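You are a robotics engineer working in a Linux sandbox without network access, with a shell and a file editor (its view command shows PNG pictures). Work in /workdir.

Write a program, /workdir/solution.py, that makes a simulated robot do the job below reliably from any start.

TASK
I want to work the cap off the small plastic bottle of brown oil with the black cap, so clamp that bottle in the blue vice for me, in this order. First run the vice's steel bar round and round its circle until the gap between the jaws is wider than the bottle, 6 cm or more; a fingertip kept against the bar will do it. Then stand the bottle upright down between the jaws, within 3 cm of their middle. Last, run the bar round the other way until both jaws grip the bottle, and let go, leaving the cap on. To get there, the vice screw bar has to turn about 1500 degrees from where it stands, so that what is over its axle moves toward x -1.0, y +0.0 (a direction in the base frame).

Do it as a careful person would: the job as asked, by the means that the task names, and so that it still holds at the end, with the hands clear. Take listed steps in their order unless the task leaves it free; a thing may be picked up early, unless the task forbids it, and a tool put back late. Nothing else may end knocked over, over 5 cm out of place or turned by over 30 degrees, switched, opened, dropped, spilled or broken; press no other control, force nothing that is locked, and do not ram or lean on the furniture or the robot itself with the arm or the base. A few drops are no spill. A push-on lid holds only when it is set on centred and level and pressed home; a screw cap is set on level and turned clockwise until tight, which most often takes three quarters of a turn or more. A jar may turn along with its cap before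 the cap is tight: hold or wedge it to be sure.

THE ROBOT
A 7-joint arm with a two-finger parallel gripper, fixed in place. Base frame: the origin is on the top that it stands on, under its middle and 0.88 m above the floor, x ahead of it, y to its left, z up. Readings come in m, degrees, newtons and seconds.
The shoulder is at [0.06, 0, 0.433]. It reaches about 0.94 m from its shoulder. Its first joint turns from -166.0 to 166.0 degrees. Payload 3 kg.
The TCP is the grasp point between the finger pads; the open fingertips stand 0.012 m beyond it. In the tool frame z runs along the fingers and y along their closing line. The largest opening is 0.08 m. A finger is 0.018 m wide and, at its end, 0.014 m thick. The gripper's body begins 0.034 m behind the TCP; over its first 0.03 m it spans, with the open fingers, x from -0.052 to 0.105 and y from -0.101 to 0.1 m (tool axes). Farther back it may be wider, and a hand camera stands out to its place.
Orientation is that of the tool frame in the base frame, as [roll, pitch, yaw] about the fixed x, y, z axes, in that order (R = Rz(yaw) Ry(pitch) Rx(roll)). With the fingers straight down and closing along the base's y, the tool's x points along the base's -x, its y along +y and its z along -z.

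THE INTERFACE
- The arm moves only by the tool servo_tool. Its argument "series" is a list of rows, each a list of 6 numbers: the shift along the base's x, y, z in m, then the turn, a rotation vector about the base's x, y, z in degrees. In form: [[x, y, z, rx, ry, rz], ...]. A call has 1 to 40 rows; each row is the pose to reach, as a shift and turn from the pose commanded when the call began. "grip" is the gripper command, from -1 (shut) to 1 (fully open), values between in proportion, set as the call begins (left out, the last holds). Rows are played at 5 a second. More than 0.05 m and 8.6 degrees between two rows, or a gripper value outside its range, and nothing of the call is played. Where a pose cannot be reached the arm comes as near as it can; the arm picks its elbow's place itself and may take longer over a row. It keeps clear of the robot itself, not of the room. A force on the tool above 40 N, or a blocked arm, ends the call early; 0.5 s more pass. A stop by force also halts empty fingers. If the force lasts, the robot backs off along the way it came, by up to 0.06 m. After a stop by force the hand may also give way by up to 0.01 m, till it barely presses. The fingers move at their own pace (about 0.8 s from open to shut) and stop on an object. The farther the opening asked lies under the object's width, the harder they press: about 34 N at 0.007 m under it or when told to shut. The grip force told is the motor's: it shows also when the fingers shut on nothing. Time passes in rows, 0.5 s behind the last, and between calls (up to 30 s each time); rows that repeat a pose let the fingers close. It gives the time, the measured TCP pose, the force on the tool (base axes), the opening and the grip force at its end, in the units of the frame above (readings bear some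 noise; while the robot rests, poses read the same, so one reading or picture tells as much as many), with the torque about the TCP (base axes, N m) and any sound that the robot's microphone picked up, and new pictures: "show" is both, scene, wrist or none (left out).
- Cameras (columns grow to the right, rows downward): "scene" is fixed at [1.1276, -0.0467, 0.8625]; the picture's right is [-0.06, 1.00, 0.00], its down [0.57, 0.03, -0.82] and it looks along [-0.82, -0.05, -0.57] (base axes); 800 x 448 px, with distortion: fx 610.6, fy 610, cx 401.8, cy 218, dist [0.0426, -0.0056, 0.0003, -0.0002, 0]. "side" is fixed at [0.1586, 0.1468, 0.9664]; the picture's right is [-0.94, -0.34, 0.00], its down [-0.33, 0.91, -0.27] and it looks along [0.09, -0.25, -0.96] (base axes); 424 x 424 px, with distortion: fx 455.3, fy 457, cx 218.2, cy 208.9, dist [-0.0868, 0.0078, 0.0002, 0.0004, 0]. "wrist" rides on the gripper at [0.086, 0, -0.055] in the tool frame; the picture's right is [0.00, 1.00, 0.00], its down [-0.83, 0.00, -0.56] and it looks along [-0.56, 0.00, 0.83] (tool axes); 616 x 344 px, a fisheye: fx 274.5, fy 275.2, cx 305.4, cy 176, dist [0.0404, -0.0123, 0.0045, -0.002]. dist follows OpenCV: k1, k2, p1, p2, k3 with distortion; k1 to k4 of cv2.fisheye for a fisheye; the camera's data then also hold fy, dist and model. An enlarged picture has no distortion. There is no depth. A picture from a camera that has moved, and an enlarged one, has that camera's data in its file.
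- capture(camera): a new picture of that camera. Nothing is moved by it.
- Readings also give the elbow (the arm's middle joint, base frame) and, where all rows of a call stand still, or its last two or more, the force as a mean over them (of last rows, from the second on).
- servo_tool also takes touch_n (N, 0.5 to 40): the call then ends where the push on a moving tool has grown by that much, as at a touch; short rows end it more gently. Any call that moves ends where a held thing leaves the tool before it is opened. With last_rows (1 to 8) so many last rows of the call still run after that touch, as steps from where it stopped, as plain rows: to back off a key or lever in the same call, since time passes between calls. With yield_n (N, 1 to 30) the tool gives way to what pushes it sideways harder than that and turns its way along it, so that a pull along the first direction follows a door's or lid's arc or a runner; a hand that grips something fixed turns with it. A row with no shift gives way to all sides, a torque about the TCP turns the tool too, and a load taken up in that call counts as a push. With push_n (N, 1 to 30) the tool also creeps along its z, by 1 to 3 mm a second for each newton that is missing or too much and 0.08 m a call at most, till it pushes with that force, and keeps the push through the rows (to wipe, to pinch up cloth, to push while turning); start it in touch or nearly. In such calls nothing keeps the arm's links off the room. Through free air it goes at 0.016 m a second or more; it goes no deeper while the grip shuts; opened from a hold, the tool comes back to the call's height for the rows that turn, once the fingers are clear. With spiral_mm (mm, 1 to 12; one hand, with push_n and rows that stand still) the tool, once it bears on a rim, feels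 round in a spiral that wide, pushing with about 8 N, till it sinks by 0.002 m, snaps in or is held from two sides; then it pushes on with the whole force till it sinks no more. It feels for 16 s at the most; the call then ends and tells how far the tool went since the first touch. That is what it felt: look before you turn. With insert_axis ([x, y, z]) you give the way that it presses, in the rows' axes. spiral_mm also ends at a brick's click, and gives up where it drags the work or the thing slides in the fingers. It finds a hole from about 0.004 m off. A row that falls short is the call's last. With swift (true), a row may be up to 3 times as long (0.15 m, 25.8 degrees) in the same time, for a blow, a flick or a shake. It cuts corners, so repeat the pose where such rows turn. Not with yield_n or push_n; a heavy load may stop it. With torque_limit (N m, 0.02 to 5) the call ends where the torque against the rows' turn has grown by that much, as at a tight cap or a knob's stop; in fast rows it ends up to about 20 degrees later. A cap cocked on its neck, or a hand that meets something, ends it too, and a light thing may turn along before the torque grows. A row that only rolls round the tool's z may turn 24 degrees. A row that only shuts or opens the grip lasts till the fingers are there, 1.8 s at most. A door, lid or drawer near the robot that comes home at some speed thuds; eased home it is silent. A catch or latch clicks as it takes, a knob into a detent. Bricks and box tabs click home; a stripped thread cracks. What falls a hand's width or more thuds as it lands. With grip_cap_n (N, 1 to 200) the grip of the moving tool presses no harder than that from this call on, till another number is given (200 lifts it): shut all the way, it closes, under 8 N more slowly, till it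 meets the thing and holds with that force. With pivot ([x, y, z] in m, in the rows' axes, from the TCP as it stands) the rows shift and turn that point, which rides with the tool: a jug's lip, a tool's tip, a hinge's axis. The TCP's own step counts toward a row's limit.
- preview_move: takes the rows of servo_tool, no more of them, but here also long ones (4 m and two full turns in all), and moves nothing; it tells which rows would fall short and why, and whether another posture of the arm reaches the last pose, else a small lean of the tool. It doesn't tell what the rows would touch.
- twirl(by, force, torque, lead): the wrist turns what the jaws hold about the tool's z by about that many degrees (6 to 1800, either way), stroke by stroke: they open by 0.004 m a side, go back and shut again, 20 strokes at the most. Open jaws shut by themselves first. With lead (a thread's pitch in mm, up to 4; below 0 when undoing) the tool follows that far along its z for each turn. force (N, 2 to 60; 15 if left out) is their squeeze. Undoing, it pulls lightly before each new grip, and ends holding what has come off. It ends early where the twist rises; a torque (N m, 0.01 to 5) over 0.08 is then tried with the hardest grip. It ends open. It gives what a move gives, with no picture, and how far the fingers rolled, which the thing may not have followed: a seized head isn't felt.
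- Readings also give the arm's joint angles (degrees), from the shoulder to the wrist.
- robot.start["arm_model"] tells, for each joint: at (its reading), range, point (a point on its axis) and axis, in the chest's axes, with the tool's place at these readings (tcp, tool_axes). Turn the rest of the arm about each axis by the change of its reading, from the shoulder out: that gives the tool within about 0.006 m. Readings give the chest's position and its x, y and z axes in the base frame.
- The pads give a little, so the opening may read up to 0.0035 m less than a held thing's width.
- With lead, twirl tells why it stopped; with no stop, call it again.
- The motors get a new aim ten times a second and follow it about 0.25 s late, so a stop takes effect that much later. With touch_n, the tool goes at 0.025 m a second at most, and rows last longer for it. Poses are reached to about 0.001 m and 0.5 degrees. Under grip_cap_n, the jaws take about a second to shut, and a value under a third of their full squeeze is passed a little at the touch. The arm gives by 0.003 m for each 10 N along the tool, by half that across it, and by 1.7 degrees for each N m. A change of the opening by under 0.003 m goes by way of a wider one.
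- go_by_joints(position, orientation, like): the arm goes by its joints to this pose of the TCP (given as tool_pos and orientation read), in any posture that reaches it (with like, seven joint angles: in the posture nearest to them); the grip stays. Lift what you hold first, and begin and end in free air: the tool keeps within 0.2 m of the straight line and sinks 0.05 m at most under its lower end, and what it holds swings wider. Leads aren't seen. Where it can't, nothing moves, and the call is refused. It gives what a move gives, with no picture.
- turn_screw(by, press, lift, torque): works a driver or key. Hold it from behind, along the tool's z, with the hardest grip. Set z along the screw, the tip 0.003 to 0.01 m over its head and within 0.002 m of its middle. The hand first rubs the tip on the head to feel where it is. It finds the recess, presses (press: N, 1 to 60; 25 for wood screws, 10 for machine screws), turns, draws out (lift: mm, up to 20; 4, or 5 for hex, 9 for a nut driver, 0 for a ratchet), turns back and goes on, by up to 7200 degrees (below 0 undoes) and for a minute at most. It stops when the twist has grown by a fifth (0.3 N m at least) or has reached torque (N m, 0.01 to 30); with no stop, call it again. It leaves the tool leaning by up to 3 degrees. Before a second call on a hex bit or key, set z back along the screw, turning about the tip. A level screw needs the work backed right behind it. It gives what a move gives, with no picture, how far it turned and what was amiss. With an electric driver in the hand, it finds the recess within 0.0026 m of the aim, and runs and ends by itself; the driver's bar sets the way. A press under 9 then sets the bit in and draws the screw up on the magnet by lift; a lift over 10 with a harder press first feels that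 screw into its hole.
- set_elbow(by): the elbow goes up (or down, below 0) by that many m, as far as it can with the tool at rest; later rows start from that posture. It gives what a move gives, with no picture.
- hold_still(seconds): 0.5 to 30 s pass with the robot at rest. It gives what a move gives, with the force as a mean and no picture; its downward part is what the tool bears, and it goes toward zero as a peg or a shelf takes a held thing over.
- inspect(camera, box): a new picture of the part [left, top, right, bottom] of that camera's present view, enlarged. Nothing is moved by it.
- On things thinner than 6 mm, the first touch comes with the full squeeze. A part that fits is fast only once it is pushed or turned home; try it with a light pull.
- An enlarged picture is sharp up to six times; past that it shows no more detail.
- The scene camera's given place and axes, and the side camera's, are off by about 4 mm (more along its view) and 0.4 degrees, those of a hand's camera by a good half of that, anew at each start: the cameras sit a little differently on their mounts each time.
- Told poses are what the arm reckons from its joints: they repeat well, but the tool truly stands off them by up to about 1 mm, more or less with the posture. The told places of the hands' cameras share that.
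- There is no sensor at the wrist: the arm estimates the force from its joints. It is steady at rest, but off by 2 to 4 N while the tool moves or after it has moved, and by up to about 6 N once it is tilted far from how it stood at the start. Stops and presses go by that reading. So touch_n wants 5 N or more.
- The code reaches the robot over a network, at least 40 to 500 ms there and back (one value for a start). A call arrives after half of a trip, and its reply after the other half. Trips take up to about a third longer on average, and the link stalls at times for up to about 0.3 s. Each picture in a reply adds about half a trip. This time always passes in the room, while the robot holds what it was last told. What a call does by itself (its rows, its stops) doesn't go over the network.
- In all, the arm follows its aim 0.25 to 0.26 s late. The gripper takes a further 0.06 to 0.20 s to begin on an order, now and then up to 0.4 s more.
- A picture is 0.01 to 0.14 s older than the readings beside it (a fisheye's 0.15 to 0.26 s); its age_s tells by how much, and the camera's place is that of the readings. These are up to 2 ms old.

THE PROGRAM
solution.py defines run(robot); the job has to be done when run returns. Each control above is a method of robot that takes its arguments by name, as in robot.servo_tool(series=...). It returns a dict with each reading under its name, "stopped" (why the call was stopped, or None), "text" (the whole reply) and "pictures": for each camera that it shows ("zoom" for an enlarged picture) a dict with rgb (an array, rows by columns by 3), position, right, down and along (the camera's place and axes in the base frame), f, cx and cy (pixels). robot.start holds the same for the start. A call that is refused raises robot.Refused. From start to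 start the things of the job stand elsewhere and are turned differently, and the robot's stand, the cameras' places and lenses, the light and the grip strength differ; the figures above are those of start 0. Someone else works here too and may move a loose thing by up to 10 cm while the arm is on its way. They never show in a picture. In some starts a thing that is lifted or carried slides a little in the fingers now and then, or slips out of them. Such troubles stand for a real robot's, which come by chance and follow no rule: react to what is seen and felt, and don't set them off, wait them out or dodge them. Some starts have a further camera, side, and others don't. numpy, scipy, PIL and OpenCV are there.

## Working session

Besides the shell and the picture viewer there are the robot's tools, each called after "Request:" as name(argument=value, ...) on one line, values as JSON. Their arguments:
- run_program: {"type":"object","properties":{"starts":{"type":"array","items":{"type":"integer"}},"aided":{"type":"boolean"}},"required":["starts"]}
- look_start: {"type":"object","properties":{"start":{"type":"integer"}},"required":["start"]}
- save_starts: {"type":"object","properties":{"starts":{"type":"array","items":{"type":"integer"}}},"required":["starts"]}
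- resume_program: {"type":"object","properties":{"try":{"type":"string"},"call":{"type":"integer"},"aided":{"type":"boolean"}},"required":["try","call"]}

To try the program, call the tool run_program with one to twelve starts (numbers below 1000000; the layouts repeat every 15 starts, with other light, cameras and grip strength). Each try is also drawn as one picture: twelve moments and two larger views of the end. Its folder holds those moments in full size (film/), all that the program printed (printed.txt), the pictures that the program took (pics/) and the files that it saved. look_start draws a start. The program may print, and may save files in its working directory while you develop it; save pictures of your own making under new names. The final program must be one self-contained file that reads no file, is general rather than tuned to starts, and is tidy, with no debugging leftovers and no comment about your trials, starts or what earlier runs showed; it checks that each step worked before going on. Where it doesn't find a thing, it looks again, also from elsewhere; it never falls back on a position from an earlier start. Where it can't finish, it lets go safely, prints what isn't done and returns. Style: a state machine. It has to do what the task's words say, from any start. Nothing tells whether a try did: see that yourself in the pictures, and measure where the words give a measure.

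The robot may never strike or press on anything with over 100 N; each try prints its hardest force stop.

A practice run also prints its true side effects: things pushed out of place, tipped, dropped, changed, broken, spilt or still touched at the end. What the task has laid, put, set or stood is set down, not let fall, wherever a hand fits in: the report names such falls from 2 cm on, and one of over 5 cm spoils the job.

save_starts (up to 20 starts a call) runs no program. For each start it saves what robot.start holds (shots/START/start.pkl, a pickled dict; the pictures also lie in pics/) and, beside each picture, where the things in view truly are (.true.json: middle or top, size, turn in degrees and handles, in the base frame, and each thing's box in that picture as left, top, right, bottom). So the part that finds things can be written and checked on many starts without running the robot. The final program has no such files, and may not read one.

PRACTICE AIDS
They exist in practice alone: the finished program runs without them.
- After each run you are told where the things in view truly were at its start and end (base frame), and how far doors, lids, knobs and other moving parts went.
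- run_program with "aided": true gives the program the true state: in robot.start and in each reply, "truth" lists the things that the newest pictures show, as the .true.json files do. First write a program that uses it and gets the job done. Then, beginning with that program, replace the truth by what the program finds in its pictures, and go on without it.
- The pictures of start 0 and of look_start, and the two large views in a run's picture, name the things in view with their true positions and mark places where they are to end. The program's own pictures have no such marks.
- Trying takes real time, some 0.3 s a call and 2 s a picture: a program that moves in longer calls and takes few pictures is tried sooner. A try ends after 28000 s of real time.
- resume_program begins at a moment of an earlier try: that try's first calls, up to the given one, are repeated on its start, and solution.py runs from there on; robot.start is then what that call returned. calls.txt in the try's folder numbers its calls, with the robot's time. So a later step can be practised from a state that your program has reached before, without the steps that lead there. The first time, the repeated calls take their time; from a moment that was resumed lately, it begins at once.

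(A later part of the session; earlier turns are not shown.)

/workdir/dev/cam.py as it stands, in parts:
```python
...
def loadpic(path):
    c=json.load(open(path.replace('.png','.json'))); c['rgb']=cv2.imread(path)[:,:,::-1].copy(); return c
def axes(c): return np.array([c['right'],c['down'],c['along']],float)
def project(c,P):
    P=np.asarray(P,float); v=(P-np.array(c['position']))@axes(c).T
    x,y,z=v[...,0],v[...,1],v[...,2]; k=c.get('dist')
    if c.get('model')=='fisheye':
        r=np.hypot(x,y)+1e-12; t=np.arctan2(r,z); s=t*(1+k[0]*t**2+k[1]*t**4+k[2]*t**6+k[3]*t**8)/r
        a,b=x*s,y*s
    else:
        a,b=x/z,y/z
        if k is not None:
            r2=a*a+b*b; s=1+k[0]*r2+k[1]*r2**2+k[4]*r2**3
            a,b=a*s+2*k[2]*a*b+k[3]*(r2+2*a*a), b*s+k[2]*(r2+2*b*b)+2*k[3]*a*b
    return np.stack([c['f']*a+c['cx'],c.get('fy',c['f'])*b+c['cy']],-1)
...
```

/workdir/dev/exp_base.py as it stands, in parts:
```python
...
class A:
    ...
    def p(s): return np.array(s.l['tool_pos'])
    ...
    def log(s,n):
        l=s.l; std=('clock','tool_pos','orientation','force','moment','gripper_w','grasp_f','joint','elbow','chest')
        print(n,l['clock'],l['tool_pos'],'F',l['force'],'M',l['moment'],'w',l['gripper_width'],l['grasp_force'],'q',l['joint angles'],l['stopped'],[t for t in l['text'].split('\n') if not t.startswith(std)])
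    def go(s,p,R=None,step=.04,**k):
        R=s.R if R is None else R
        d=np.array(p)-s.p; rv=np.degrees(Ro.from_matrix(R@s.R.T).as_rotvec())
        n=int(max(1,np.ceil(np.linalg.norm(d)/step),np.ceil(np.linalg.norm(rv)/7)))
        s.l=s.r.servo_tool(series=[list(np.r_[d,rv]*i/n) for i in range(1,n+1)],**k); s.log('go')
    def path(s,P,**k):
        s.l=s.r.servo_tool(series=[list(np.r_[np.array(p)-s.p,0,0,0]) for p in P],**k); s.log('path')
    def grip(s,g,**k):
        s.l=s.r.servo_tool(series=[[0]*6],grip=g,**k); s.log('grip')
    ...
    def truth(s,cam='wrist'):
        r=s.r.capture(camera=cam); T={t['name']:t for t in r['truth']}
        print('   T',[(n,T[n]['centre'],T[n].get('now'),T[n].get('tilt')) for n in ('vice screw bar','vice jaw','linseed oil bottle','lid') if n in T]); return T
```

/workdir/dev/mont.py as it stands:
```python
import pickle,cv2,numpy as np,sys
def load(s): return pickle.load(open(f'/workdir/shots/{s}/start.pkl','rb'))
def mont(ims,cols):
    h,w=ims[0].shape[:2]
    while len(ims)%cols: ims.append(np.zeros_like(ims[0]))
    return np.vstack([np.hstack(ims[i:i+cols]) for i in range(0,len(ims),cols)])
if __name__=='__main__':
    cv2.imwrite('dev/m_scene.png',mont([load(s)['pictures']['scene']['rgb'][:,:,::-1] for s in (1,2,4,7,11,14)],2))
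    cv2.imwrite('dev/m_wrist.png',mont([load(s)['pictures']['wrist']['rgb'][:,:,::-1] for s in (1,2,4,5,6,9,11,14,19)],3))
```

View /workdir/runs/003_start0/film.png

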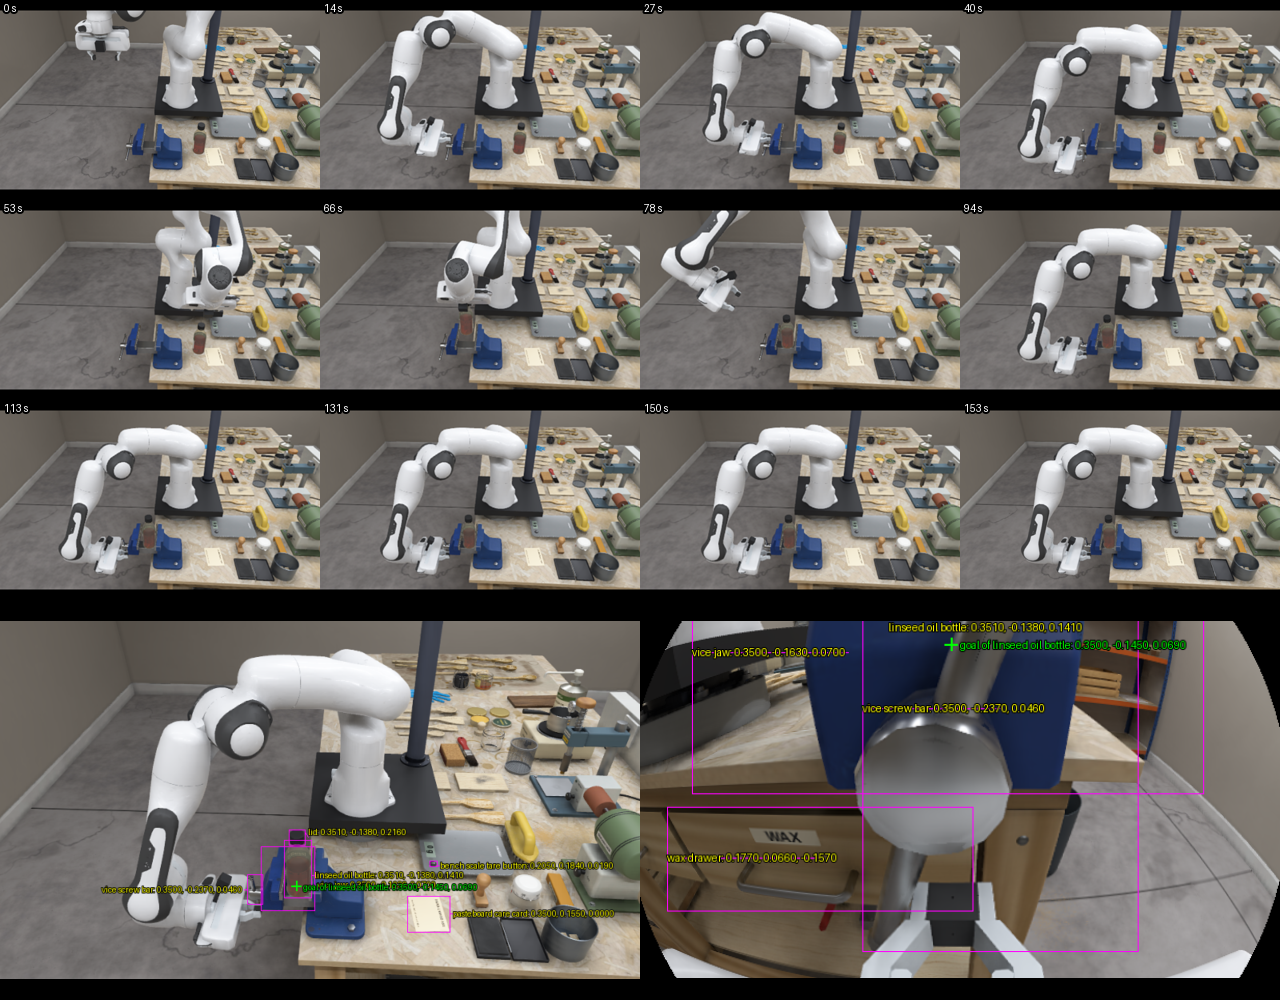

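```bash
cd /workdir; tail -5 runs/003_start0/calls.txt; python3 -c "
import cv2,glob,sys
sys.path.insert(0,'dev')
from mont import mont
fs=[f'runs/003_start0/pics/{n:03d}_wrist.png' for n in (2,4,8,10,12,37,39,42,44,47,50,55,58,65,67)]
cv2.imwrite('dev/m.png',mont([cv2.imread(f) for f in fs],3))
"
cat dev/exp_base.py - > solution.py <<'E'
def run(robot):
    a=A(robot); x=.35; r=.057
    th=np.radians(np.degrees(np.arctan2(a.p[2]-.046,a.p[0]-x)))
    for i in range(40):
        t2=th-np.radians(1.5)
        d=[r*(np.cos(t2)-np.cos(th)),0,r*(np.sin(t2)-np.sin(th)),0,0,0]; th=t2
        a.l=robot.servo_tool(series=[d]*3); print(round(np.degrees(th),1),a.l['tool_pos'],a.l['force'],a.l['moment'],a.l['stopped'],a.l.get('mean force'))
        if i%2==0: a.truth()
        if np.linalg.norm(a.l['force'])>30 or a.l['stopped']: break
    a.truth()
    a.go(a.p+[.02,0,0]); a.truth()
    a.go(a.p+[0,-.06,0]); robot.hold_still(seconds=10); a.truth('scene')
    robot.inspect(camera='scene',box=[290,240,470,410])
E
```

```text
89 145.5 s capture
90 150.2 s servo_tool
91 150.5 s capture
92 152.3 s hold_still
93 152.5 s capture
```

View /workdir/dev/m.png

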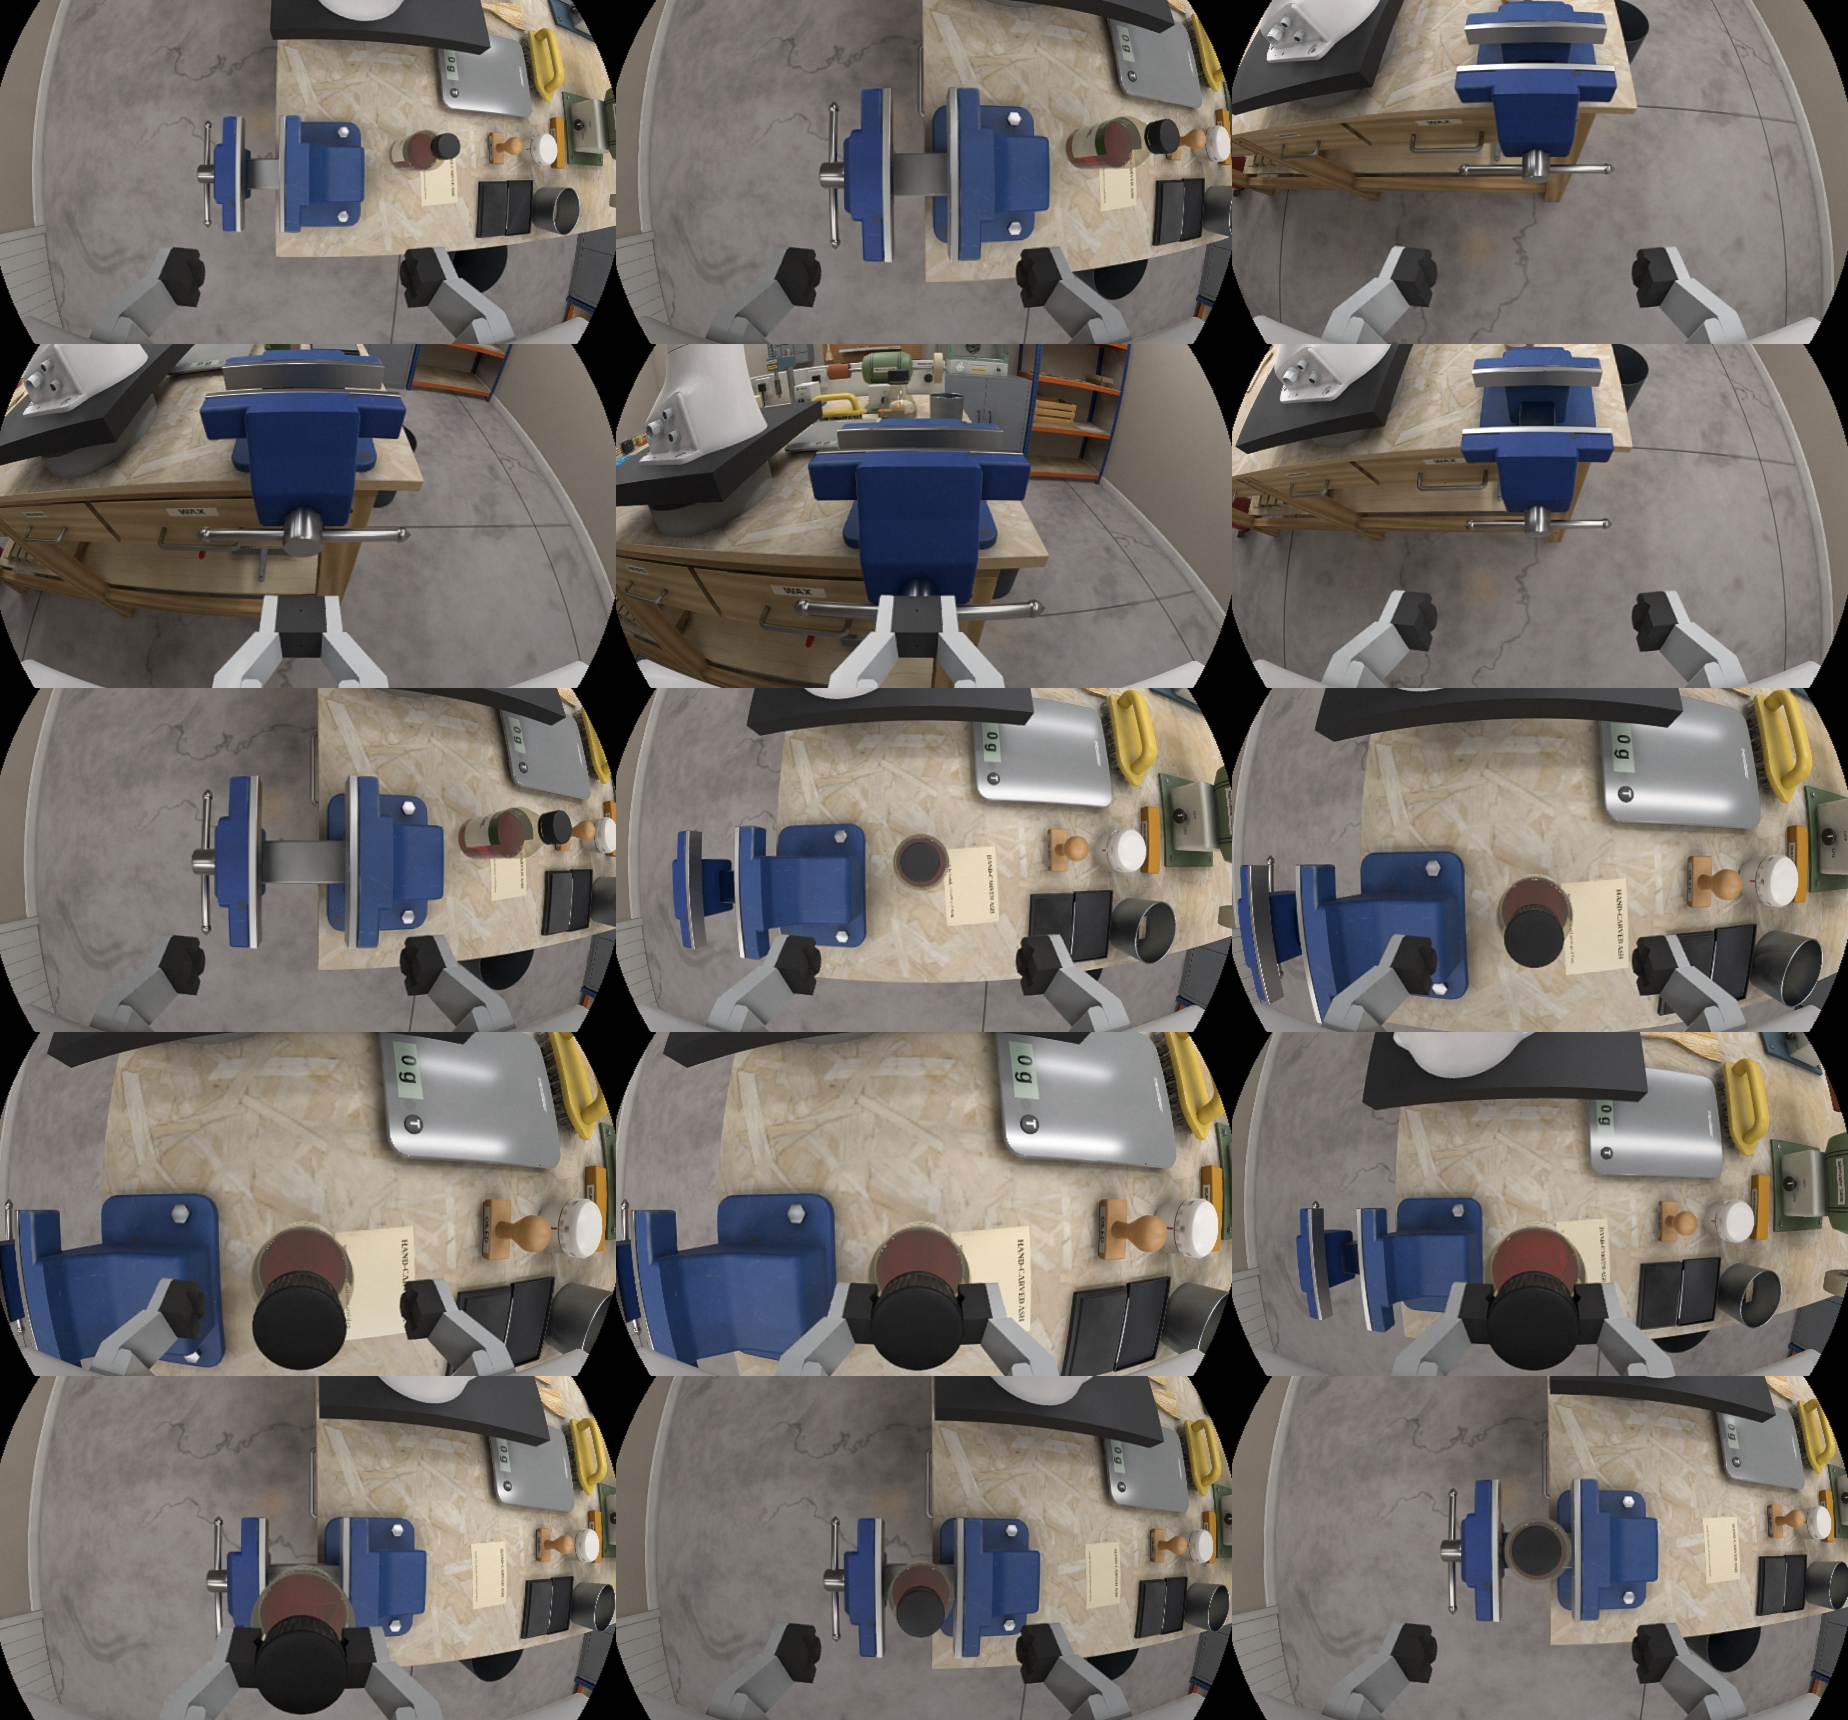

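Request:
resume_program(try="003_start0", call=92, aided=true)

```text
start 0: the program ran to its end; ended at 227 s after 67 calls; force stops 0; side effects: none; picture: runs/004_start0/film.png
truly, at the start (base frame, m): vice screw bar middle [0.35, -0.23, 0.046], turned to 2700.0 degrees (shut 0.0, open 200.0); linseed oil bottle middle [0.317, 0.087, 0.079], turned -82.0 degrees; vice jaw middle [0.35, -0.155, 0.07], slid to 0.045 (shut 0.0, open 0.08)
truly, at the end (base frame, m): vice screw bar middle [0.35, -0.237, 0.046], turned to 3081.0 degrees (shut 0.0, open 200.0); linseed oil bottle middle [0.351, -0.138, 0.141], turned -75.0 degrees; vice jaw middle [0.35, -0.162, 0.07], slid to 0.0514 (shut 0.0, open 0.08); lid middle [0.351, -0.138, 0.216], turned -75.0 degrees; wax drawer middle [0.177, 0.066, -0.157], slid to 0.0 (shut 0.0, open 0.33)
truly, parts that move: vice screw bar turns from 0 (shut) to 200 (open) degrees: 2700 at the start, 2700 to 4321.3 on the way, 3081 at the end; vice jaw slides from 0 (shut) to 80 (open) mm: 45 at the start, 45 to 72 on the way, 51.4 at the end; bench scale tare button slides from 0 (shut) to 2 (open) mm: -0 at the start, -0 to -0 on the way, -0 at the end; wax drawer slides from 0 (shut) to 330 (open) mm: 0 at the start, 0 to 0 on the way, 0 at the end; dial turns from 0 (shut) to 355 (open) degrees: 0 at the start, 0 to 0 on the way, 0 at the end; ink pad lid turns from 0 (shut) to 180 (open) degrees: 180 at the start, 180 to 180 on the way, 180 at the end
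, -2.7] [-0.04, 0.12, 0.19] None [7.77, -3.82, -2.7]
   T [('vice screw bar', [0.35, -0.237, 0.046], 3086.7, None), ('vice jaw', [0.35, -0.162, 0.07], 0.0514, None), ('linseed oil bottle', [0.351, -0.138, 0.141], None, 0), ('lid', [0.351, -0.138, 0.216], None, 0)]
-137.8 [0.3099, -0.2388, 0.0074] [9.4, -3.9, -2.9] [0.01, 0.13, 0.26] None [9.37, -4.12, -2.81]
-139.3 [0.3092, -0.2388, 0.0086] [9.6, -3.5, -3.9] [0.03, 0.23, 0.07] None [9.81, -3.54, -3.81]
   T [('vice screw bar', [0.35, -0.237, 0.046], 3084.8, None), ('vice jaw', [0.35, -0.162, 0.07], 0.0514, None), ('linseed oil bottle', [0.351, -0.138, 0.141], None, 0), ('lid', [0.351, -0.138, 0.216], None, 0)]
-140.8 [0.3085, -0.2388, 0.0098] [9.4, -3.2, -6.2] [0.16, 0.22, 0.07] None [9.24, -3.19, -6.19]
-142.3 [0.3081, -0.2389, 0.0107] [10.3, -3.4, -6.7] [0.13, 0.2, -0.02] None [10.34, -3.15, -6.57]
   T [('vice screw bar', [0.35, -0.237, 0.046], 3083.0, None), ('vice jaw', [0.35, -0.162, 0.07], 0.0514, None), ('linseed oil bottle', [0.351, -0.138, 0.141], None, 0), ('lid', [0.351, -0.138, 0.216], None, 0)]
-143.8 [0.3073, -0.2388, 0.0119] [12.4, -3.5, -6.9] [0.05, 0.25, -0.01] None [12.5, -3.53, -6.96]
-145.3 [0.3068, -0.2391, 0.0127] [13.3, -3.7, -9.0] [0.07, 0.22, 0.05] None [13.21, -3.77, -8.92]
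   T [('vice screw bar', [0.35, -0.237, 0.046], 3081.4, None), ('vice jaw', [0.35, -0.162, 0.07], 0.0514, None), ('linseed oil bottle', [0.351, -0.138, 0.141], None, 0), ('lid', [0.351, -0.138, 0.216], None, 0)]
-146.8 [0.3065, -0.2388, 0.0133] [14.3, -4.4, -10.3] [-0.01, 0.2, 0.09] None [14.29, -4.29, -10.31]
   T [('vice screw bar', [0.35, -0.237, 0.046], 3081.1, None), ('vice jaw', [0.35, -0.162, 0.07], 0.0514, None), ('linseed oil bottle', [0.351, -0.138, 0.141], None, 0), ('lid', [0.351, -0.138, 0.216], None, 0)]
go 214.3 [0.3219, -0.2392, 0.0153] F [0.5, -3.3, -1.3] M [0.0, 0.08, -0.03] w 0.0 26.2 q [-60.9, 72.8, 0.1, 91.2, 30.1, 104.1, 7.9] None []
   T [('vice screw bar', [0.35, -0.237, 0.046], 3081.0, None), ('vice jaw', [0.35, -0.162, 0.07], 0.0514, None), ('linseed oil bottle', [0.351, -0.138, 0.141], None, 0), ('lid', [0.351, -0.138, 0.216], None, 0)]
go 215.7 [0.3218, -0.299, 0.0154] F [1.1, -1.9, 0.3] M [-0.16, 0.16, 0.08] w 0.0 26.1 q [-63.6, 78.5, -0.7, 76.6, 28.7, 112.6, 10.8] None []
   T [('vice screw bar', [0.35, -0.237, 0.046], 3081.0, None), ('vice jaw', [0.35, -0.162, 0.07], 0.0514, None), ('linseed oil bottle', [0.351, -0.138, 0.141], None, 0), ('lid', [0.351, -0.138, 0.216], None, 0)]
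```

```bash
cd /workdir; sed -e "s/('vice jaw.*//" runs/004_start0/printed.txt | cut -c1-130; ls runs/004_start0/pics | grep zoom
```

```text
-88.3 [0.3521, -0.2392, -0.0103] [2.3, -2.8, -0.3] [0.02, 0.06, 0.26] None [2.05, -3.0, -0.32]
   T [('vice screw bar', [0.35, -0.237, 0.046], 3131.5, None), 
-89.8 [0.351, -0.2392, -0.0101] [4.8, -2.9, 0.6] [-0.02, 0.12, 0.26] None [4.81, -2.82, 0.66]
-91.3 [0.3503, -0.2394, -0.0107] [4.6, -3.0, 1.1] [0.0, 0.22, 0.27] None [4.68, -2.93, 1.22]
   T [('vice screw bar', [0.35, -0.237, 0.046], 3129.7, None), 
-92.8 [0.3484, -0.2392, -0.0101] [4.3, -2.7, 0.7] [-0.04, 0.15, 0.29] None [4.38, -2.59, 0.7]
-94.3 [0.3467, -0.2391, -0.0099] [4.4, -2.2, -1.0] [0.05, 0.15, 0.12] None [4.34, -2.51, -0.69]
   T [('vice screw bar', [0.35, -0.237, 0.046], 3125.8, None), 
-95.8 [0.3453, -0.239, -0.0098] [4.5, -2.4, -0.2] [0.03, 0.05, 0.08] None [4.54, -2.49, -0.17]
-97.3 [0.3436, -0.2391, -0.0096] [3.6, -2.5, 0.9] [-0.08, -0.01, -0.05] None [3.67, -2.62, 0.84]
   T [('vice screw bar', [0.35, -0.237, 0.046], 3122.7, None), 
-98.8 [0.3419, -0.2391, -0.01] [4.7, -3.0, 0.8] [-0.11, 0.02, 0.2] None [4.37, -3.04, 0.62]
-100.3 [0.3405, -0.2394, -0.0098] [4.9, -3.6, 1.0] [-0.14, 0.04, 0.26] None [4.89, -3.55, 0.86]
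   T [('vice screw bar', [0.35, -0.237, 0.046], 3119.3, None), 
-101.8 [0.3386, -0.2393, -0.0099] [3.7, -3.1, 0.8] [0.04, 0.09, 0.09] None [3.69, -3.1, 0.63]
-103.3 [0.337, -0.2392, -0.0092] [3.9, -3.7, -0.1] [0.14, 0.16, 0.26] None [4.3, -3.43, -0.17]
   T [('vice screw bar', [0.35, -0.237, 0.046], 3115.7, None), 
-104.8 [0.3362, -0.239, -0.0092] [4.2, -3.8, 0.1] [0.06, 0.11, 0.21] None [4.4, -3.76, 0.04]
-106.3 [0.3343, -0.239, -0.0086] [3.5, -3.8, 0.5] [0.01, 0.07, 0.19] None [3.69, -4.0, 0.26]
   T [('vice screw bar', [0.35, -0.237, 0.046], 3113.1, None), 
-107.8 [0.3328, -0.2392, -0.0082] [3.5, -2.8, 0.3] [0.01, 0.09, 0.24] None [3.81, -3.02, 0.52]
-109.3 [0.3319, -0.2391, -0.0077] [4.5, -2.4, 0.2] [0.04, 0.02, 0.24] None [4.04, -2.62, -0.44]
   T [('vice screw bar', [0.35, -0.237, 0.046], 3110.3, None), 
-110.8 [0.3301, -0.2392, -0.007] [4.3, -2.5, -0.4] [0.1, 0.03, 0.2] None [4.05, -2.31, -0.61]
-112.3 [0.3287, -0.2391, -0.0066] [4.6, -2.4, 0.2] [-0.01, 0.13, 0.11] None [4.59, -2.52, -0.35]
   T [('vice screw bar', [0.35, -0.237, 0.046], 3107.2, None), 
-113.8 [0.3271, -0.2391, -0.0061] [3.3, -2.7, -1.1] [0.07, 0.14, -0.08] None [3.36, -2.86, -1.37]
-115.3 [0.3263, -0.2391, -0.0056] [2.4, -3.4, -0.7] [0.03, 0.15, -0.11] None [2.91, -3.35, -0.72]
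   T [('vice screw bar', [0.35, -0.237, 0.046], 3104.8, None), 
-116.8 [0.3246, -0.2389, -0.0048] [3.5, -3.2, -1.0] [0.01, 0.09, 0.04] None [3.68, -3.32, -1.06]
-118.3 [0.3233, -0.2393, -0.0039] [4.3, -3.6, -1.1] [0.0, 0.17, 0.07] None [4.26, -3.53, -1.23]
   T [('vice screw bar', [0.35, -0.237, 0.046], 3101.5, None), 
-119.8 [0.3219, -0.2391, -0.0031] [4.1, -4.4, -1.2] [0.0, 0.17, 0.09] None [3.81, -3.95, -1.36]
-121.3 [0.3214, -0.239, -0.0026] [2.7, -3.6, -1.7] [-0.01, 0.1, 0.0] None [2.86, -3.51, -1.57]
   T [('vice screw bar', [0.35, -0.237, 0.046], 3099.0, None), 
-122.8 [0.3199, -0.239, -0.0016] [3.5, -3.0, -1.1] [0.04, 0.1, 0.02] None [3.48, -2.96, -1.04]
-124.3 [0.319, -0.2394, -0.0005] [4.4, -2.9, -1.1] [0.0, 0.19, 0.0] None [4.36, -2.97, -1.14]
   T [('vice screw bar', [0.35, -0.237, 0.046], 3096.1, None), 
-125.8 [0.3178, -0.2389, -0.0005] [4.5, -3.3, -0.8] [-0.08, 0.2, -0.03] None [4.53, -3.24, -0.72]
-127.3 [0.3168, -0.2389, 0.0011] [5.0, -3.4, -1.9] [-0.05, 0.18, 0.06] None [5.02, -3.35, -1.72]
   T [('vice screw bar', [0.35, -0.237, 0.046], 3093.9, None), 
-128.8 [0.316, -0.2389, 0.0018] [4.3, -3.5, -2.8] [0.0, 0.09, 0.02] None [4.42, -3.45, -2.69]
-130.3 [0.3148, -0.2389, 0.0029] [5.6, -3.2, -1.8] [-0.02, 0.13, 0.01] None [5.36, -3.24, -2.1]
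   T [('vice screw bar', [0.35, -0.237, 0.046], 3091.6, None), 
-131.8 [0.3138, -0.239, 0.0039] [6.2, -3.2, -1.7] [-0.02, 0.16, 0.08] None [6.24, -3.16, -1.6]
-133.3 [0.3128, -0.2389, 0.0049] [7.0, -3.3, -1.5] [-0.1, 0.15, 0.09] None [6.72, -3.37, -1.78]
   T [('vice screw bar', [0.35, -0.237, 0.046], 3089.2, None), 
-134.8 [0.3119, -0.2391, 0.0058] [7.6, -3.5, -1.9] [-0.05, 0.13, 0.21] None [7.66, -3.43, -1.95]
-136.3 [0.3108, -0.2389, 0.0066] [7.7, -3.7, -2.7] [-0.04, 0.12, 0.19] None [7.77, -3.82, -2.7]
   T [('vice screw bar', [0.35, -0.237, 0.046], 3086.7, None), 
-137.8 [0.3099, -0.2388, 0.0074] [9.4, -3.9, -2.9] [0.01, 0.13, 0.26] None [9.37, -4.12, -2.81]
-139.3 [0.3092, -0.2388, 0.0086] [9.6, -3.5, -3.9] [0.03, 0.23, 0.07] None [9.81, -3.54, -3.81]
   T [('vice screw bar', [0.35, -0.237, 0.046], 3084.8, None), 
-140.8 [0.3085, -0.2388, 0.0098] [9.4, -3.2, -6.2] [0.16, 0.22, 0.07] None [9.24, -3.19, -6.19]
-142.3 [0.3081, -0.2389, 0.0107] [10.3, -3.4, -6.7] [0.13, 0.2, -0.02] None [10.34, -3.15, -6.57]
   T [('vice screw bar', [0.35, -0.237, 0.046], 3083.0, None), 
-143.8 [0.3073, -0.2388, 0.0119] [12.4, -3.5, -6.9] [0.05, 0.25, -0.01] None [12.5, -3.53, -6.96]
-145.3 [0.3068, -0.2391, 0.0127] [13.3, -3.7, -9.0] [0.07, 0.22, 0.05] None [13.21, -3.77, -8.92]
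   T [('vice screw bar', [0.35, -0.237, 0.046], 3081.4, None), 
-146.8 [0.3065, -0.2388, 0.0133] [14.3, -4.4, -10.3] [-0.01, 0.2, 0.09] None [14.29, -4.29, -10.31]
   T [('vice screw bar', [0.35, -0.237, 0.046], 3081.1, None), 
go 214.3 [0.3219, -0.2392, 0.0153] F [0.5, -3.3, -1.3] M [0.0, 0.08, -0.03] w 0.0 26.2 q [-60.9, 72.8, 0.1, 91.2, 30.1, 104.1, 7.9
   T [('vice screw bar', [0.35, -0.237, 0.046], 3081.0, None), 
go 215.7 [0.3218, -0.299, 0.0154] F [1.1, -1.9, 0.3] M [-0.16, 0.16, 0.08] w 0.0 26.1 q [-63.6, 78.5, -0.7, 76.6, 28.7, 112.6, 10.
   T [('vice screw bar', [0.35, -0.237, 0.046], 3081.0, None), 
187_zoom.json
187_zoom.png
```

```bash
cd /workdir; cat > dev/p1_vision.py <<'E'
"""Clamp the oil bottle in the bench vice.

A state machine: find the vice, wind it open with the shut fingertips against its bar, stand the
bottle on the slide between the jaws, and wind the bar back until the jaws are felt to grip.
Lengths are in m, angles in degrees and forces in N; places are in the base frame.
"""
from collections import Counter
from dataclasses import dataclass, replace

import cv2
import numpy as np
from scipy import ndimage, optimize
from scipy.spatial.transform import Rotation

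UP = np.array([0.0, 0.0, 1.0])

# The shape of the vice.
JAW_TOP = 0.125
JAW_LENGTH = 0.14
PLATE = 0.006               # thickness of a jaw's steel plate
SLIDE_TOP = 0.062
AXLE_HEIGHT = 0.046
BAR_AHEAD = 0.075           # from the moving jaw's face out to the bar
BAR_RADIUS = 0.004
LEAD = 0.006 / 360          # travel of the jaw for each degree of the bar

# The shape of the bottle.
BOTTLE_HEIGHT = 0.162
BOTTLE_WIDTH = 0.052
CAP_RADIUS = 0.0155
CAP_HEIGHT = 0.021
OIL_LEVEL = 0.085


# ---------------------------------------------------------------- geometry

def turn(axis, degrees):
    return Rotation.from_rotvec(np.radians(degrees) * np.asarray(axis, float)).as_matrix()


def heading(degrees):
    """Level unit vectors at these angles from the base's x."""
    angle = np.radians(degrees)
    return np.stack([np.cos(angle), np.sin(angle), np.zeros_like(angle)], -1)


def at_height(point, z):
    return np.array([point[0], point[1], z])


def level_grid(middle, half, step):
    """A square of points round middle; the first index runs along x, the second along y."""
    ticks = step * np.arange(-round(half / step), round(half / step) + 1)
    x, y = np.meshgrid(ticks, ticks, indexing="ij")
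    return np.asarray(middle, float) + np.stack([x, y, np.zeros_like(x)], -1)


def peaks(score, grid, least, apart):
    """The grid's best places, the best first."""
    score, found = score.copy(), []
    while len(found) < 3 and score.max() > least:
        found.append(grid[np.unravel_index(score.argmax(), score.shape)])
        score[np.linalg.norm(grid - found[-1], axis=-1) < apart] = least
    return found


@dataclass
class Vice:
    origin: np.ndarray      # on the bench, under the middle of the fixed jaw's face
    yaw: float              # of the axle, towards the bar
    gap: float

    @property
    def out(self):
        return heading(self.yaw)

    @property
    def side(self):
        """To the right for someone who faces the bar."""
        return heading(self.yaw + 90)

    @property
    def middle(self):
        return self.origin + self.out * self.gap / 2

    @property
    def hub(self):
        return self.origin + self.out * (self.gap + BAR_AHEAD) + UP * AXLE_HEIGHT

    def spoke(self, degrees):
        """A direction in the bar's plane; growing angles open the jaws."""
        return self.side * np.cos(np.radians(degrees)) + UP * np.sin(np.radians(degrees))


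# ---------------------------------------------------------------- seeing

def ramp(value, low, high):
    return np.clip((value - low) / (high - low), 0, 1)


class View:
    """A picture with its camera, and maps of the colours that matter here."""

    def __init__(self, picture):
        self.picture = picture
        self.position = np.asarray(picture["position"], float)
        self.axes = np.array([picture[name] for name in ("right", "down", "along")], float)
        rgb = cv2.GaussianBlur(np.asarray(picture["rgb"], np.float32), (0, 0), 0.7) + 6
        lit = rgb[rgb.min(-1) > 30]
        rgb /= np.median(lit, axis=0)
        r, g, b = np.moveaxis(np.log(rgb), -1, 0)
        self.light = rgb[..., 0]
        self.blue_excess = rgb[..., 2] - rgb[..., 0]
        self.blue = np.minimum(ramp(b - r, 0.3, 0.55), ramp(b - g, 0.15, 0.3))
        self.oil = np.minimum(ramp(r - g, 0.1, 0.25), ramp(r + b - 2 * g, 0.08, 0.22))
        self.black = ramp(rgb.max(-1) / np.percentile(rgb[..., 1], 90), 0.6, 0.42) * (1 - self.oil) * (1 - self.blue)

    def project(self, points):
        """Pixels of points; those that the lens cannot see land outside the picture."""
        camera = self.picture
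        x, y, z = np.moveaxis((np.asarray(points) - self.position) @ self.axes.T, -1, 0)
        radius = np.hypot(x, y) + 1e-9
        off_axis = np.arctan2(radius, z)
        k = camera.get("dist", np.zeros(5))
        if camera.get("model") == "fisheye":
            scale = off_axis * np.polyval([k[3], k[2], k[1], k[0], 1], off_axis ** 2) / radius
            seen = off_axis < 1.06
        else:
            slope = np.tan(np.minimum(off_axis, 1.0))
            scale = slope * np.polyval([k[4], k[1], k[0], 1], slope ** 2) / radius
            seen = off_axis < 1.0
        pixels = np.stack([camera["cx"] + camera["f"] * scale * x,
                           camera["cy"] + camera.get("fy", camera["f"]) * scale * y], -1)
        return np.where(seen[..., None], pixels, -10.0)

    def sample(self, image, points):
        """The image's values at points, 0 outside the picture."""
        column, row = np.moveaxis(self.project(points), -1, 0)
        return ndimage.map_coordinates(image, [row, column], order=1)

    def edges(self, image, points, directions, reach):
        """Move each point along its direction to where the image rises most steeply."""
        steps = np.linspace(-reach, reach, 61)
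        directions = np.broadcast_to(directions, points.shape)
        profiles = self.sample(image, points[:, None] + steps[:, None] * directions[:, None])
        slopes = ndimage.gaussian_filter1d(profiles, 0.0004 / (steps[1] - steps[0]), axis=1, order=1)
        return points + steps[slopes.argmax(1), None] * directions


def guess_vices(views):
    """Places within reach that show much of the vice's blue."""
    grid = level_grid([0.3, 0, JAW_TOP / 2], 0.65, 0.005)
    blue = np.max([ndimage.gaussian_filter(view.sample(view.blue, grid), 10) for view in views], axis=0)
    return peaks(blue * within_reach(grid), grid, 0.12, 0.2)


def within_reach(points):
    distance = np.linalg.norm(points[..., :2], axis=-1)
    return (points[..., 0] > 0.12) & (distance > 0.18) & (distance < 0.75)


def jaw_pattern(yaw, step):
    """The moving jaw from above, a blue T with no blue round it; it sums to 1 on a perfect match."""
    grid = level_grid([0, 0, 0], 0.1, step)
    across, out = np.abs(grid @ heading(yaw + 90)), grid @ heading(yaw)

    def shape(margin):
        wings = (across < JAW_LENGTH / 2 + margin) & (out < 0.024 + margin)
        stem = (across < 0.036 + margin) & (out < 0.034 + margin)
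        return (wings | stem) & (out > PLATE - margin)

    inside, border = shape(0), shape(0.008) & ~shape(0.001)
    return (inside / inside.sum() - border / border.sum()).astype(np.float32)


def measure_vice(view):
    """The vice under a camera that looks down on it, or None."""
    step = 0.002
    grid = level_grid(at_height(view.position, JAW_TOP), 0.25, step)
    blue = view.sample(view.blue, grid)
    yaws = np.arange(-180.0, 180.0, 4.0)
    match = np.array([cv2.filter2D(blue, -1, jaw_pattern(yaw, step)) for yaw in yaws])
    if match.max() < 0.55:
        return None
    best = np.unravel_index(match.argmax(), match.shape)
    yaw, face = yaws[best[0]], grid[best[1:]]
    along_jaw = np.linspace(-0.06, 0.06, 31)[:, None]

    # The line where the moving jaw's blue meets its plate gives the turn, its two ends the middle.
    out, side = heading(yaw), heading(yaw + 90)
    seam = view.edges(view.blue_excess, face + PLATE * out + along_jaw * side, out, 0.006) - face
    slope, offset = np.polyfit(seam @ side, seam @ out, 1)
    face = face + (offset - PLATE) * out
    yaw -= np.degrees(np.arctan(slope))
    out, side = heading(yaw), heading(yaw + 90)
    wing = face + np.linspace(0.01, 0.02, 7)[:, None] * out
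    right, left = (np.median((view.edges(view.blue_excess, wing + way * JAW_LENGTH / 2, -way, 0.008) - face) @ way)
                   for way in (side, -side))
    face = face + (right - left) / 2 * side

    # The fixed jaw is a strip of steel with a strip of blue behind it.
    gaps = np.arange(0, 0.1, 0.001)
    lines = face - gaps[:, None, None] * out + 1.1 * along_jaw * side
    strips = [view.sample(view.blue, lines - back * out).mean(1) for back in (0.003, 0.009, 0.015, 0.021)]
    fit = np.min(strips[1:], axis=0) - strips[0]
    if fit.max() < 0.55 or abs(right + left - JAW_LENGTH) > 0.008:
        return None
    seam = face - (gaps[fit.argmax()] + PLATE) * out + along_jaw * side
    gap = np.median((face - view.edges(view.blue_excess, seam, -out, 0.005)) @ out) - PLATE
    return Vice(at_height(face - gap * out, 0), float(yaw), float(gap))


def measure_bar(view, vice):
    """The bar's angle (0 to 180), from the streaks that run along both of its arms; None if unclear."""
    radii = np.linspace(0.024, 0.07, 40)[:, None, None]
    across = np.linspace(-2 * BAR_RADIUS, 2 * BAR_RADIUS, 33)[:, None]
    angles = np.arange(0.0, 360.0, 2.0)
    streaks = []
    for angle in angles:
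        strip = view.sample(view.light, vice.hub + radii * vice.spoke(angle) + across * vice.spoke(angle + 90))
        profile = np.log(np.median(strip, axis=0) + 0.1)
        rises = np.diff(profile)
        streaks.append(min(rises[rises > 0].sum(), -rises[rises < 0].sum()))
    score = np.sqrt(np.prod(np.reshape(streaks, (2, -1)), axis=0))
    return float(angles[score.argmax()]) if score.max() > 2 * np.median(score) else None


def disc_mean(image, radius):
    ticks = np.arange(-int(radius), int(radius) + 1)
    disc = (np.hypot(*np.meshgrid(ticks, ticks)) <= radius).astype(np.float32)
    return cv2.filter2D(image, -1, disc / disc.sum())


def guess_caps(views, floor=0.0):
    """Places where the views show a black disc at the cap's height with oil below it."""
    step = 0.0025
    grid = level_grid([0.4, 0, floor], 0.5, step)
    top = grid + UP * BOTTLE_HEIGHT
    score = np.zeros(grid.shape[:2])
    for view in views:
        black = view.sample(view.black, top - UP * CAP_HEIGHT / 3)
        spot = disc_mean(black, 0.9 * CAP_RADIUS / step)
        spot = np.clip(spot - 0.8 * disc_mean(black, 2.2 * CAP_RADIUS / step), 0, 1) * spot
        oil = np.max([disc_mean(view.sample(view.oil, grid + UP * z), BOTTLE_WIDTH / 2 / step)
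                      for z in (OIL_LEVEL / 2, OIL_LEVEL)], axis=0)
        score += ndimage.gaussian_filter(spot * (0.25 + ramp(oil, 0, 0.35)), 1.5)
    return peaks(score * within_reach(grid), top, 0.1, 0.05)


def measure_cap(view, guess):
    """The middle of the upright cap's top, from its outline near guess, or None."""
    ways = heading(np.arange(0.0, 360.0, 6.0))

    def outline(top):
        rim = top + CAP_RADIUS * ways
        return rim - np.outer(skirt, UP) * CAP_HEIGHT

    top = np.asarray(guess, float)
    skirt = np.sum(ways * (view.position - top), axis=1) > CAP_RADIUS
    light = np.log(np.minimum(view.light, 0.75))
    shifts = level_grid([0, 0, 0], 0.014, 0.001).reshape(-1, 1, 3)
    contrast = (view.sample(light, outline(top) + shifts + 0.002 * ways)
                - view.sample(light, outline(top) + shifts - 0.002 * ways))
    top = top + shifts[np.minimum(contrast, 0.5).mean(1).argmax(), 0]
    for reach in (0.003, 0.0015):
        seen = view.project(view.edges(light, outline(top), ways, reach))
        normals = view.project(outline(top) + 0.001 * ways) - view.project(outline(top))
        normals /= np.sum(normals ** 2, axis=1, keepdims=True) + 1e-9
        fit = optimize.least_squares(lambda place: np.sum((view.project(outline(place)) - seen) * normals, axis=1),
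                                     top, loss="cauchy", f_scale=0.25, x_scale=0.001)
        top = fit.x
    is_round = np.mean(np.abs(fit.fun) < 0.6)
    is_black = view.sample(view.black, top + 0.6 * CAP_RADIUS * ways).mean()
    measure_cap.info = (round(is_round, 2), round(float(is_black), 2))
    return top if is_round > 0.6 and is_black > 0.5 else None
E
cat > dev/t3.py <<'E'
import sys,time,json,pickle; sys.path.insert(0,'dev')
from cam import loadpic
from p1_vision import *
np.set_printoptions(precision=4,suppress=True,linewidth=200)
L=lambda n,r='003':View(loadpic(f'runs/{r}_start0/pics/{n:03d}_wrist.png'))
for n in (2,4,39,65,67):
    t=time.time(); print(n,measure_vice(L(n)),round(time.time()-t,2))
v=measure_vice(L(4))
for n,r in ((8,'003'),(10,'003'),(11,'002'),(14,'002')): print('bar',measure_bar(L(n,r),v))
for n,g in ((2,[.32,.08,.162]),(39,[.32,.08,.162]),(42,[.32,.08,.162]),(44,[.32,.08,.162]),(47,[.32,.08,.162]),(50,[.32,.08,.162]),(55,[.32,.08,.304]),(58,[.35,-.146,.304]),(63,[.35,-.146,.224]),(65,[.35,-.146,.224]),(67,[.35,-.146,.224])):
    t=time.time(); print(n,measure_cap(L(n),g),measure_cap.info,round(time.time()-t,2))
for n in (2,4,39,42):
    t=time.time(); print(n,guess_caps([L(n)]),round(time.time()-t,2))
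for s in range(20):
    d=pickle.load(open(f'shots/{s}/start.pkl','rb')); T={t['name']:t for t in json.load(open(f'shots/{s}/pics/000_scene.true.json'))['things']}
    V={c:View(p) for c,p in d['pictures'].items()}
    b=np.array(T['linseed oil bottle']['centre']); j=np.array(T['vice jaw']['centre'])
    print(s,[(g-j)[:2].round(3).tolist() for g in guess_vices(V.values())],'| scene',[(g-b)[:2].round(3).tolist() for g in guess_caps([V['scene']])],'| all',[(g-b)[:2].round(3).tolist() for g in guess_caps(V.values())])
E
python3 dev/t3.py
```

```text
2 Vice(origin=array([ 0.3485, -0.1105,  0.    ]), yaw=-89.90432538204587, gap=0.051000000000000004) 0.31
4 Vice(origin=array([ 0.3485, -0.1106,  0.    ]), yaw=-89.93530652782155, gap=0.05066666666666667) 0.27
39 Vice(origin=array([ 0.349 , -0.1101,  0.    ]), yaw=-90.15354369081325, gap=0.07800000000000001) 0.26
65 Vice(origin=array([ 0.348 , -0.1104,  0.    ]), yaw=-89.8579958096791, gap=0.07816666666666665) 0.27
67 Vice(origin=array([ 0.3489, -0.1104,  0.    ]), yaw=-90.11067143159964, gap=0.07816666666666666) 0.27
bar 102.0
bar 14.0
bar 174.0
bar 2.0
2 [0.3128 0.0984 0.1384] (np.float64(0.97), 0.9) 0.05
39 [0.3138 0.1035 0.1492] (np.float64(0.95), 0.99) 0.04
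42 [0.3154 0.0854 0.1597] (np.float64(1.0), 1.0) 0.04
44 [0.3166 0.0854 0.158 ] (np.float64(0.97), 1.0) 0.04
47 [0.3165 0.0852 0.1608] (np.float64(1.0), 1.0) 0.04
50 [0.3165 0.0857 0.161 ] (np.float64(0.92), 1.0) 0.04
55 [0.3168 0.0859 0.3033] (np.float64(0.93), 1.0) 0.04
58 [ 0.35   -0.1497  0.3038] (np.float64(0.95), 1.0) 0.04
63 [ 0.35   -0.1479  0.2225] (np.float64(1.0), 1.0) 0.04
65 [ 0.3496 -0.1478  0.2203] (np.float64(0.98), 1.0) 0.04
67 [ 0.3493 -0.1482  0.2212] (np.float64(1.0), 1.0) 0.04
2 [array([0.315 , 0.0825, 0.162 ]), array([ 0.4975, -0.23  ,  0.162 ]), array([0.4575, 0.12  , 0.162 ])] 0.09
4 [array([0.315, 0.085, 0.162]), array([ 0.425, -0.23 ,  0.162]), array([ 0.4275, -0.0475,  0.162 ])] 0.09
39 [array([0.3175, 0.085 , 0.162 ]), array([ 0.4275, -0.2425,  0.162 ]), array([ 0.425, -0.06 ,  0.162])] 0.09
42 [array([0.315, 0.085, 0.162]), array([ 0.3975, -0.02  ,  0.162 ]), array([0.4175, 0.19  , 0.162 ])] 0.09
0 [[-0.015, 0.1], [0.03, -0.095]] | scene [[0.008, -0.004], [-0.049, -0.002], [0.046, 0.348]] | all [[-0.002, -0.002], [-0.002, 0.053], [0.243, 0.346]]
1 [[-0.005, 0.09]] | scene [[-0.006, 0.01], [0.079, -0.136], [-0.113, 0.157]] | all [[-0.001, -0.001], [0.299, 0.357], [0.262, 0.272]]
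2 [[-0.005, 0.1], [-0.05, -0.095]] | scene [[-0.007, 0.002], [0.006, 0.382], [0.153, 0.337]] | all [[-0.004, -0.001], [0.018, 0.045], [0.218, 0.22]]
3 [[0.02, 0.095], [-0.1, -0.065]] | scene [[-0.003, -0.001], [0.075, 0.014], [0.093, 0.462]] | all [[0.0, -0.001], [0.052, 0.2], [-0.258, 0.16]]
4 [[-0.01, 0.1], [0.0, -0.1]] | scene [[-0.0, -0.007], [0.135, 0.115], [0.02, -0.217]] | all [[-0.003, -0.005], [0.245, 0.366], [0.207, 0.293]]
5 [[-0.005, 0.1], [0.005, -0.1]] | scene [[0.001, -0.006], [-0.156, 0.111], [0.081, -0.189]] | all [[0.001, -0.004], [0.278, 0.261], [0.251, 0.176]]
6 [[-0.0, 0.085], [-0.065, -0.105]] | scene [[-0.012, -0.012], [-0.009, 0.378], [0.253, 0.027]] | all [[-0.009, -0.008], [0.116, 0.19], [0.288, 0.027]]
7 [[0.02, 0.095], [0.005, -0.105]] | scene [[0.004, -0.005], [0.154, 0.15], [0.126, 0.297]] | all [[-0.004, -0.003], [0.154, 0.147], [0.144, 0.232]]
8 [[0.035, 0.095], [-0.085, -0.065]] | scene [[0.008, -0.006], [-0.062, -0.008], [0.138, 0.292]] | all [[-0.002, -0.001], [0.176, 0.246], [0.076, 0.329]]
9 [[0.035, 0.1], [-0.085, -0.06]] | scene [[0.011, 0.002], [-0.069, -0.001], [0.091, -0.026]] | all [[0.003, 0.002], [0.081, 0.084], [0.171, 0.052]]
10 [[0.0, 0.09], [-0.09, -0.09]] | scene [[-0.005, -0.002], [-0.14, 0.101], [0.1, -0.194]] | all [[-0.0, -0.002], [0.01, 0.054], [0.245, 0.256]]
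11 [[-0.0, 0.07], [0.015, -0.13]] | scene [[0.001, 0.003], [0.131, 0.37], [0.053, 0.342]] | all [[0.001, 0.0], [0.091, 0.328], [0.078, 0.192]]
12 [[0.0, 0.085], [0.005, -0.115]] | scene [[-0.002, -0.005], [-0.019, 0.41], [-0.077, 0.41]] | all [[0.001, -0.002], [0.131, 0.21], [0.096, 0.277]]
13 [[-0.01, 0.095], [-0.055, -0.1]] | scene [[-0.001, -0.003], [0.082, -0.216], [-0.165, 0.09]] | all [[0.002, -0.003], [0.07, 0.152], [-0.238, 0.097]]
14 [[0.0, 0.095]] | scene [[-0.004, 0.003], [0.146, 0.136], [0.091, -0.174]] | all [[-0.001, -0.002], [0.274, 0.314], [0.059, 0.219]]
15 [[0.035, 0.1], [-0.055, -0.08]] | scene [[0.006, 0.006], [-0.097, 0.038], [0.011, 0.351]] | all [[-0.002, 0.006], [0.156, 0.106], [0.191, 0.143]]
16 [[0.05, 0.1], [-0.015, -0.09]] | scene [[0.029, -0.001], [0.119, -0.016], [-0.016, 0.022]] | all [[-0.004, -0.003], [0.119, -0.016], [0.132, 0.187]]
17 [[-0.005, 0.085], [0.005, -0.115]] | scene [[0.006, -0.001], [-0.259, 0.234], [0.046, 0.304]] | all [[0.001, -0.001], [0.191, 0.09], [0.041, 0.115]]
18 [[-0.005, 0.1], [0.0, -0.1]] | scene [[0.0, -0.005], [-0.165, 0.127], [0.135, -0.166]] | all [[-0.003, -0.003], [-0.003, 0.06], [0.243, 0.297]]
19 [[0.035, 0.1], [-0.085, -0.06]] | scene [[0.01, 0.001], [-0.218, 0.433], [0.18, 0.12]] | all [[-0.0, 0.003], [0.174, 0.115], [0.062, 0.088]]
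```

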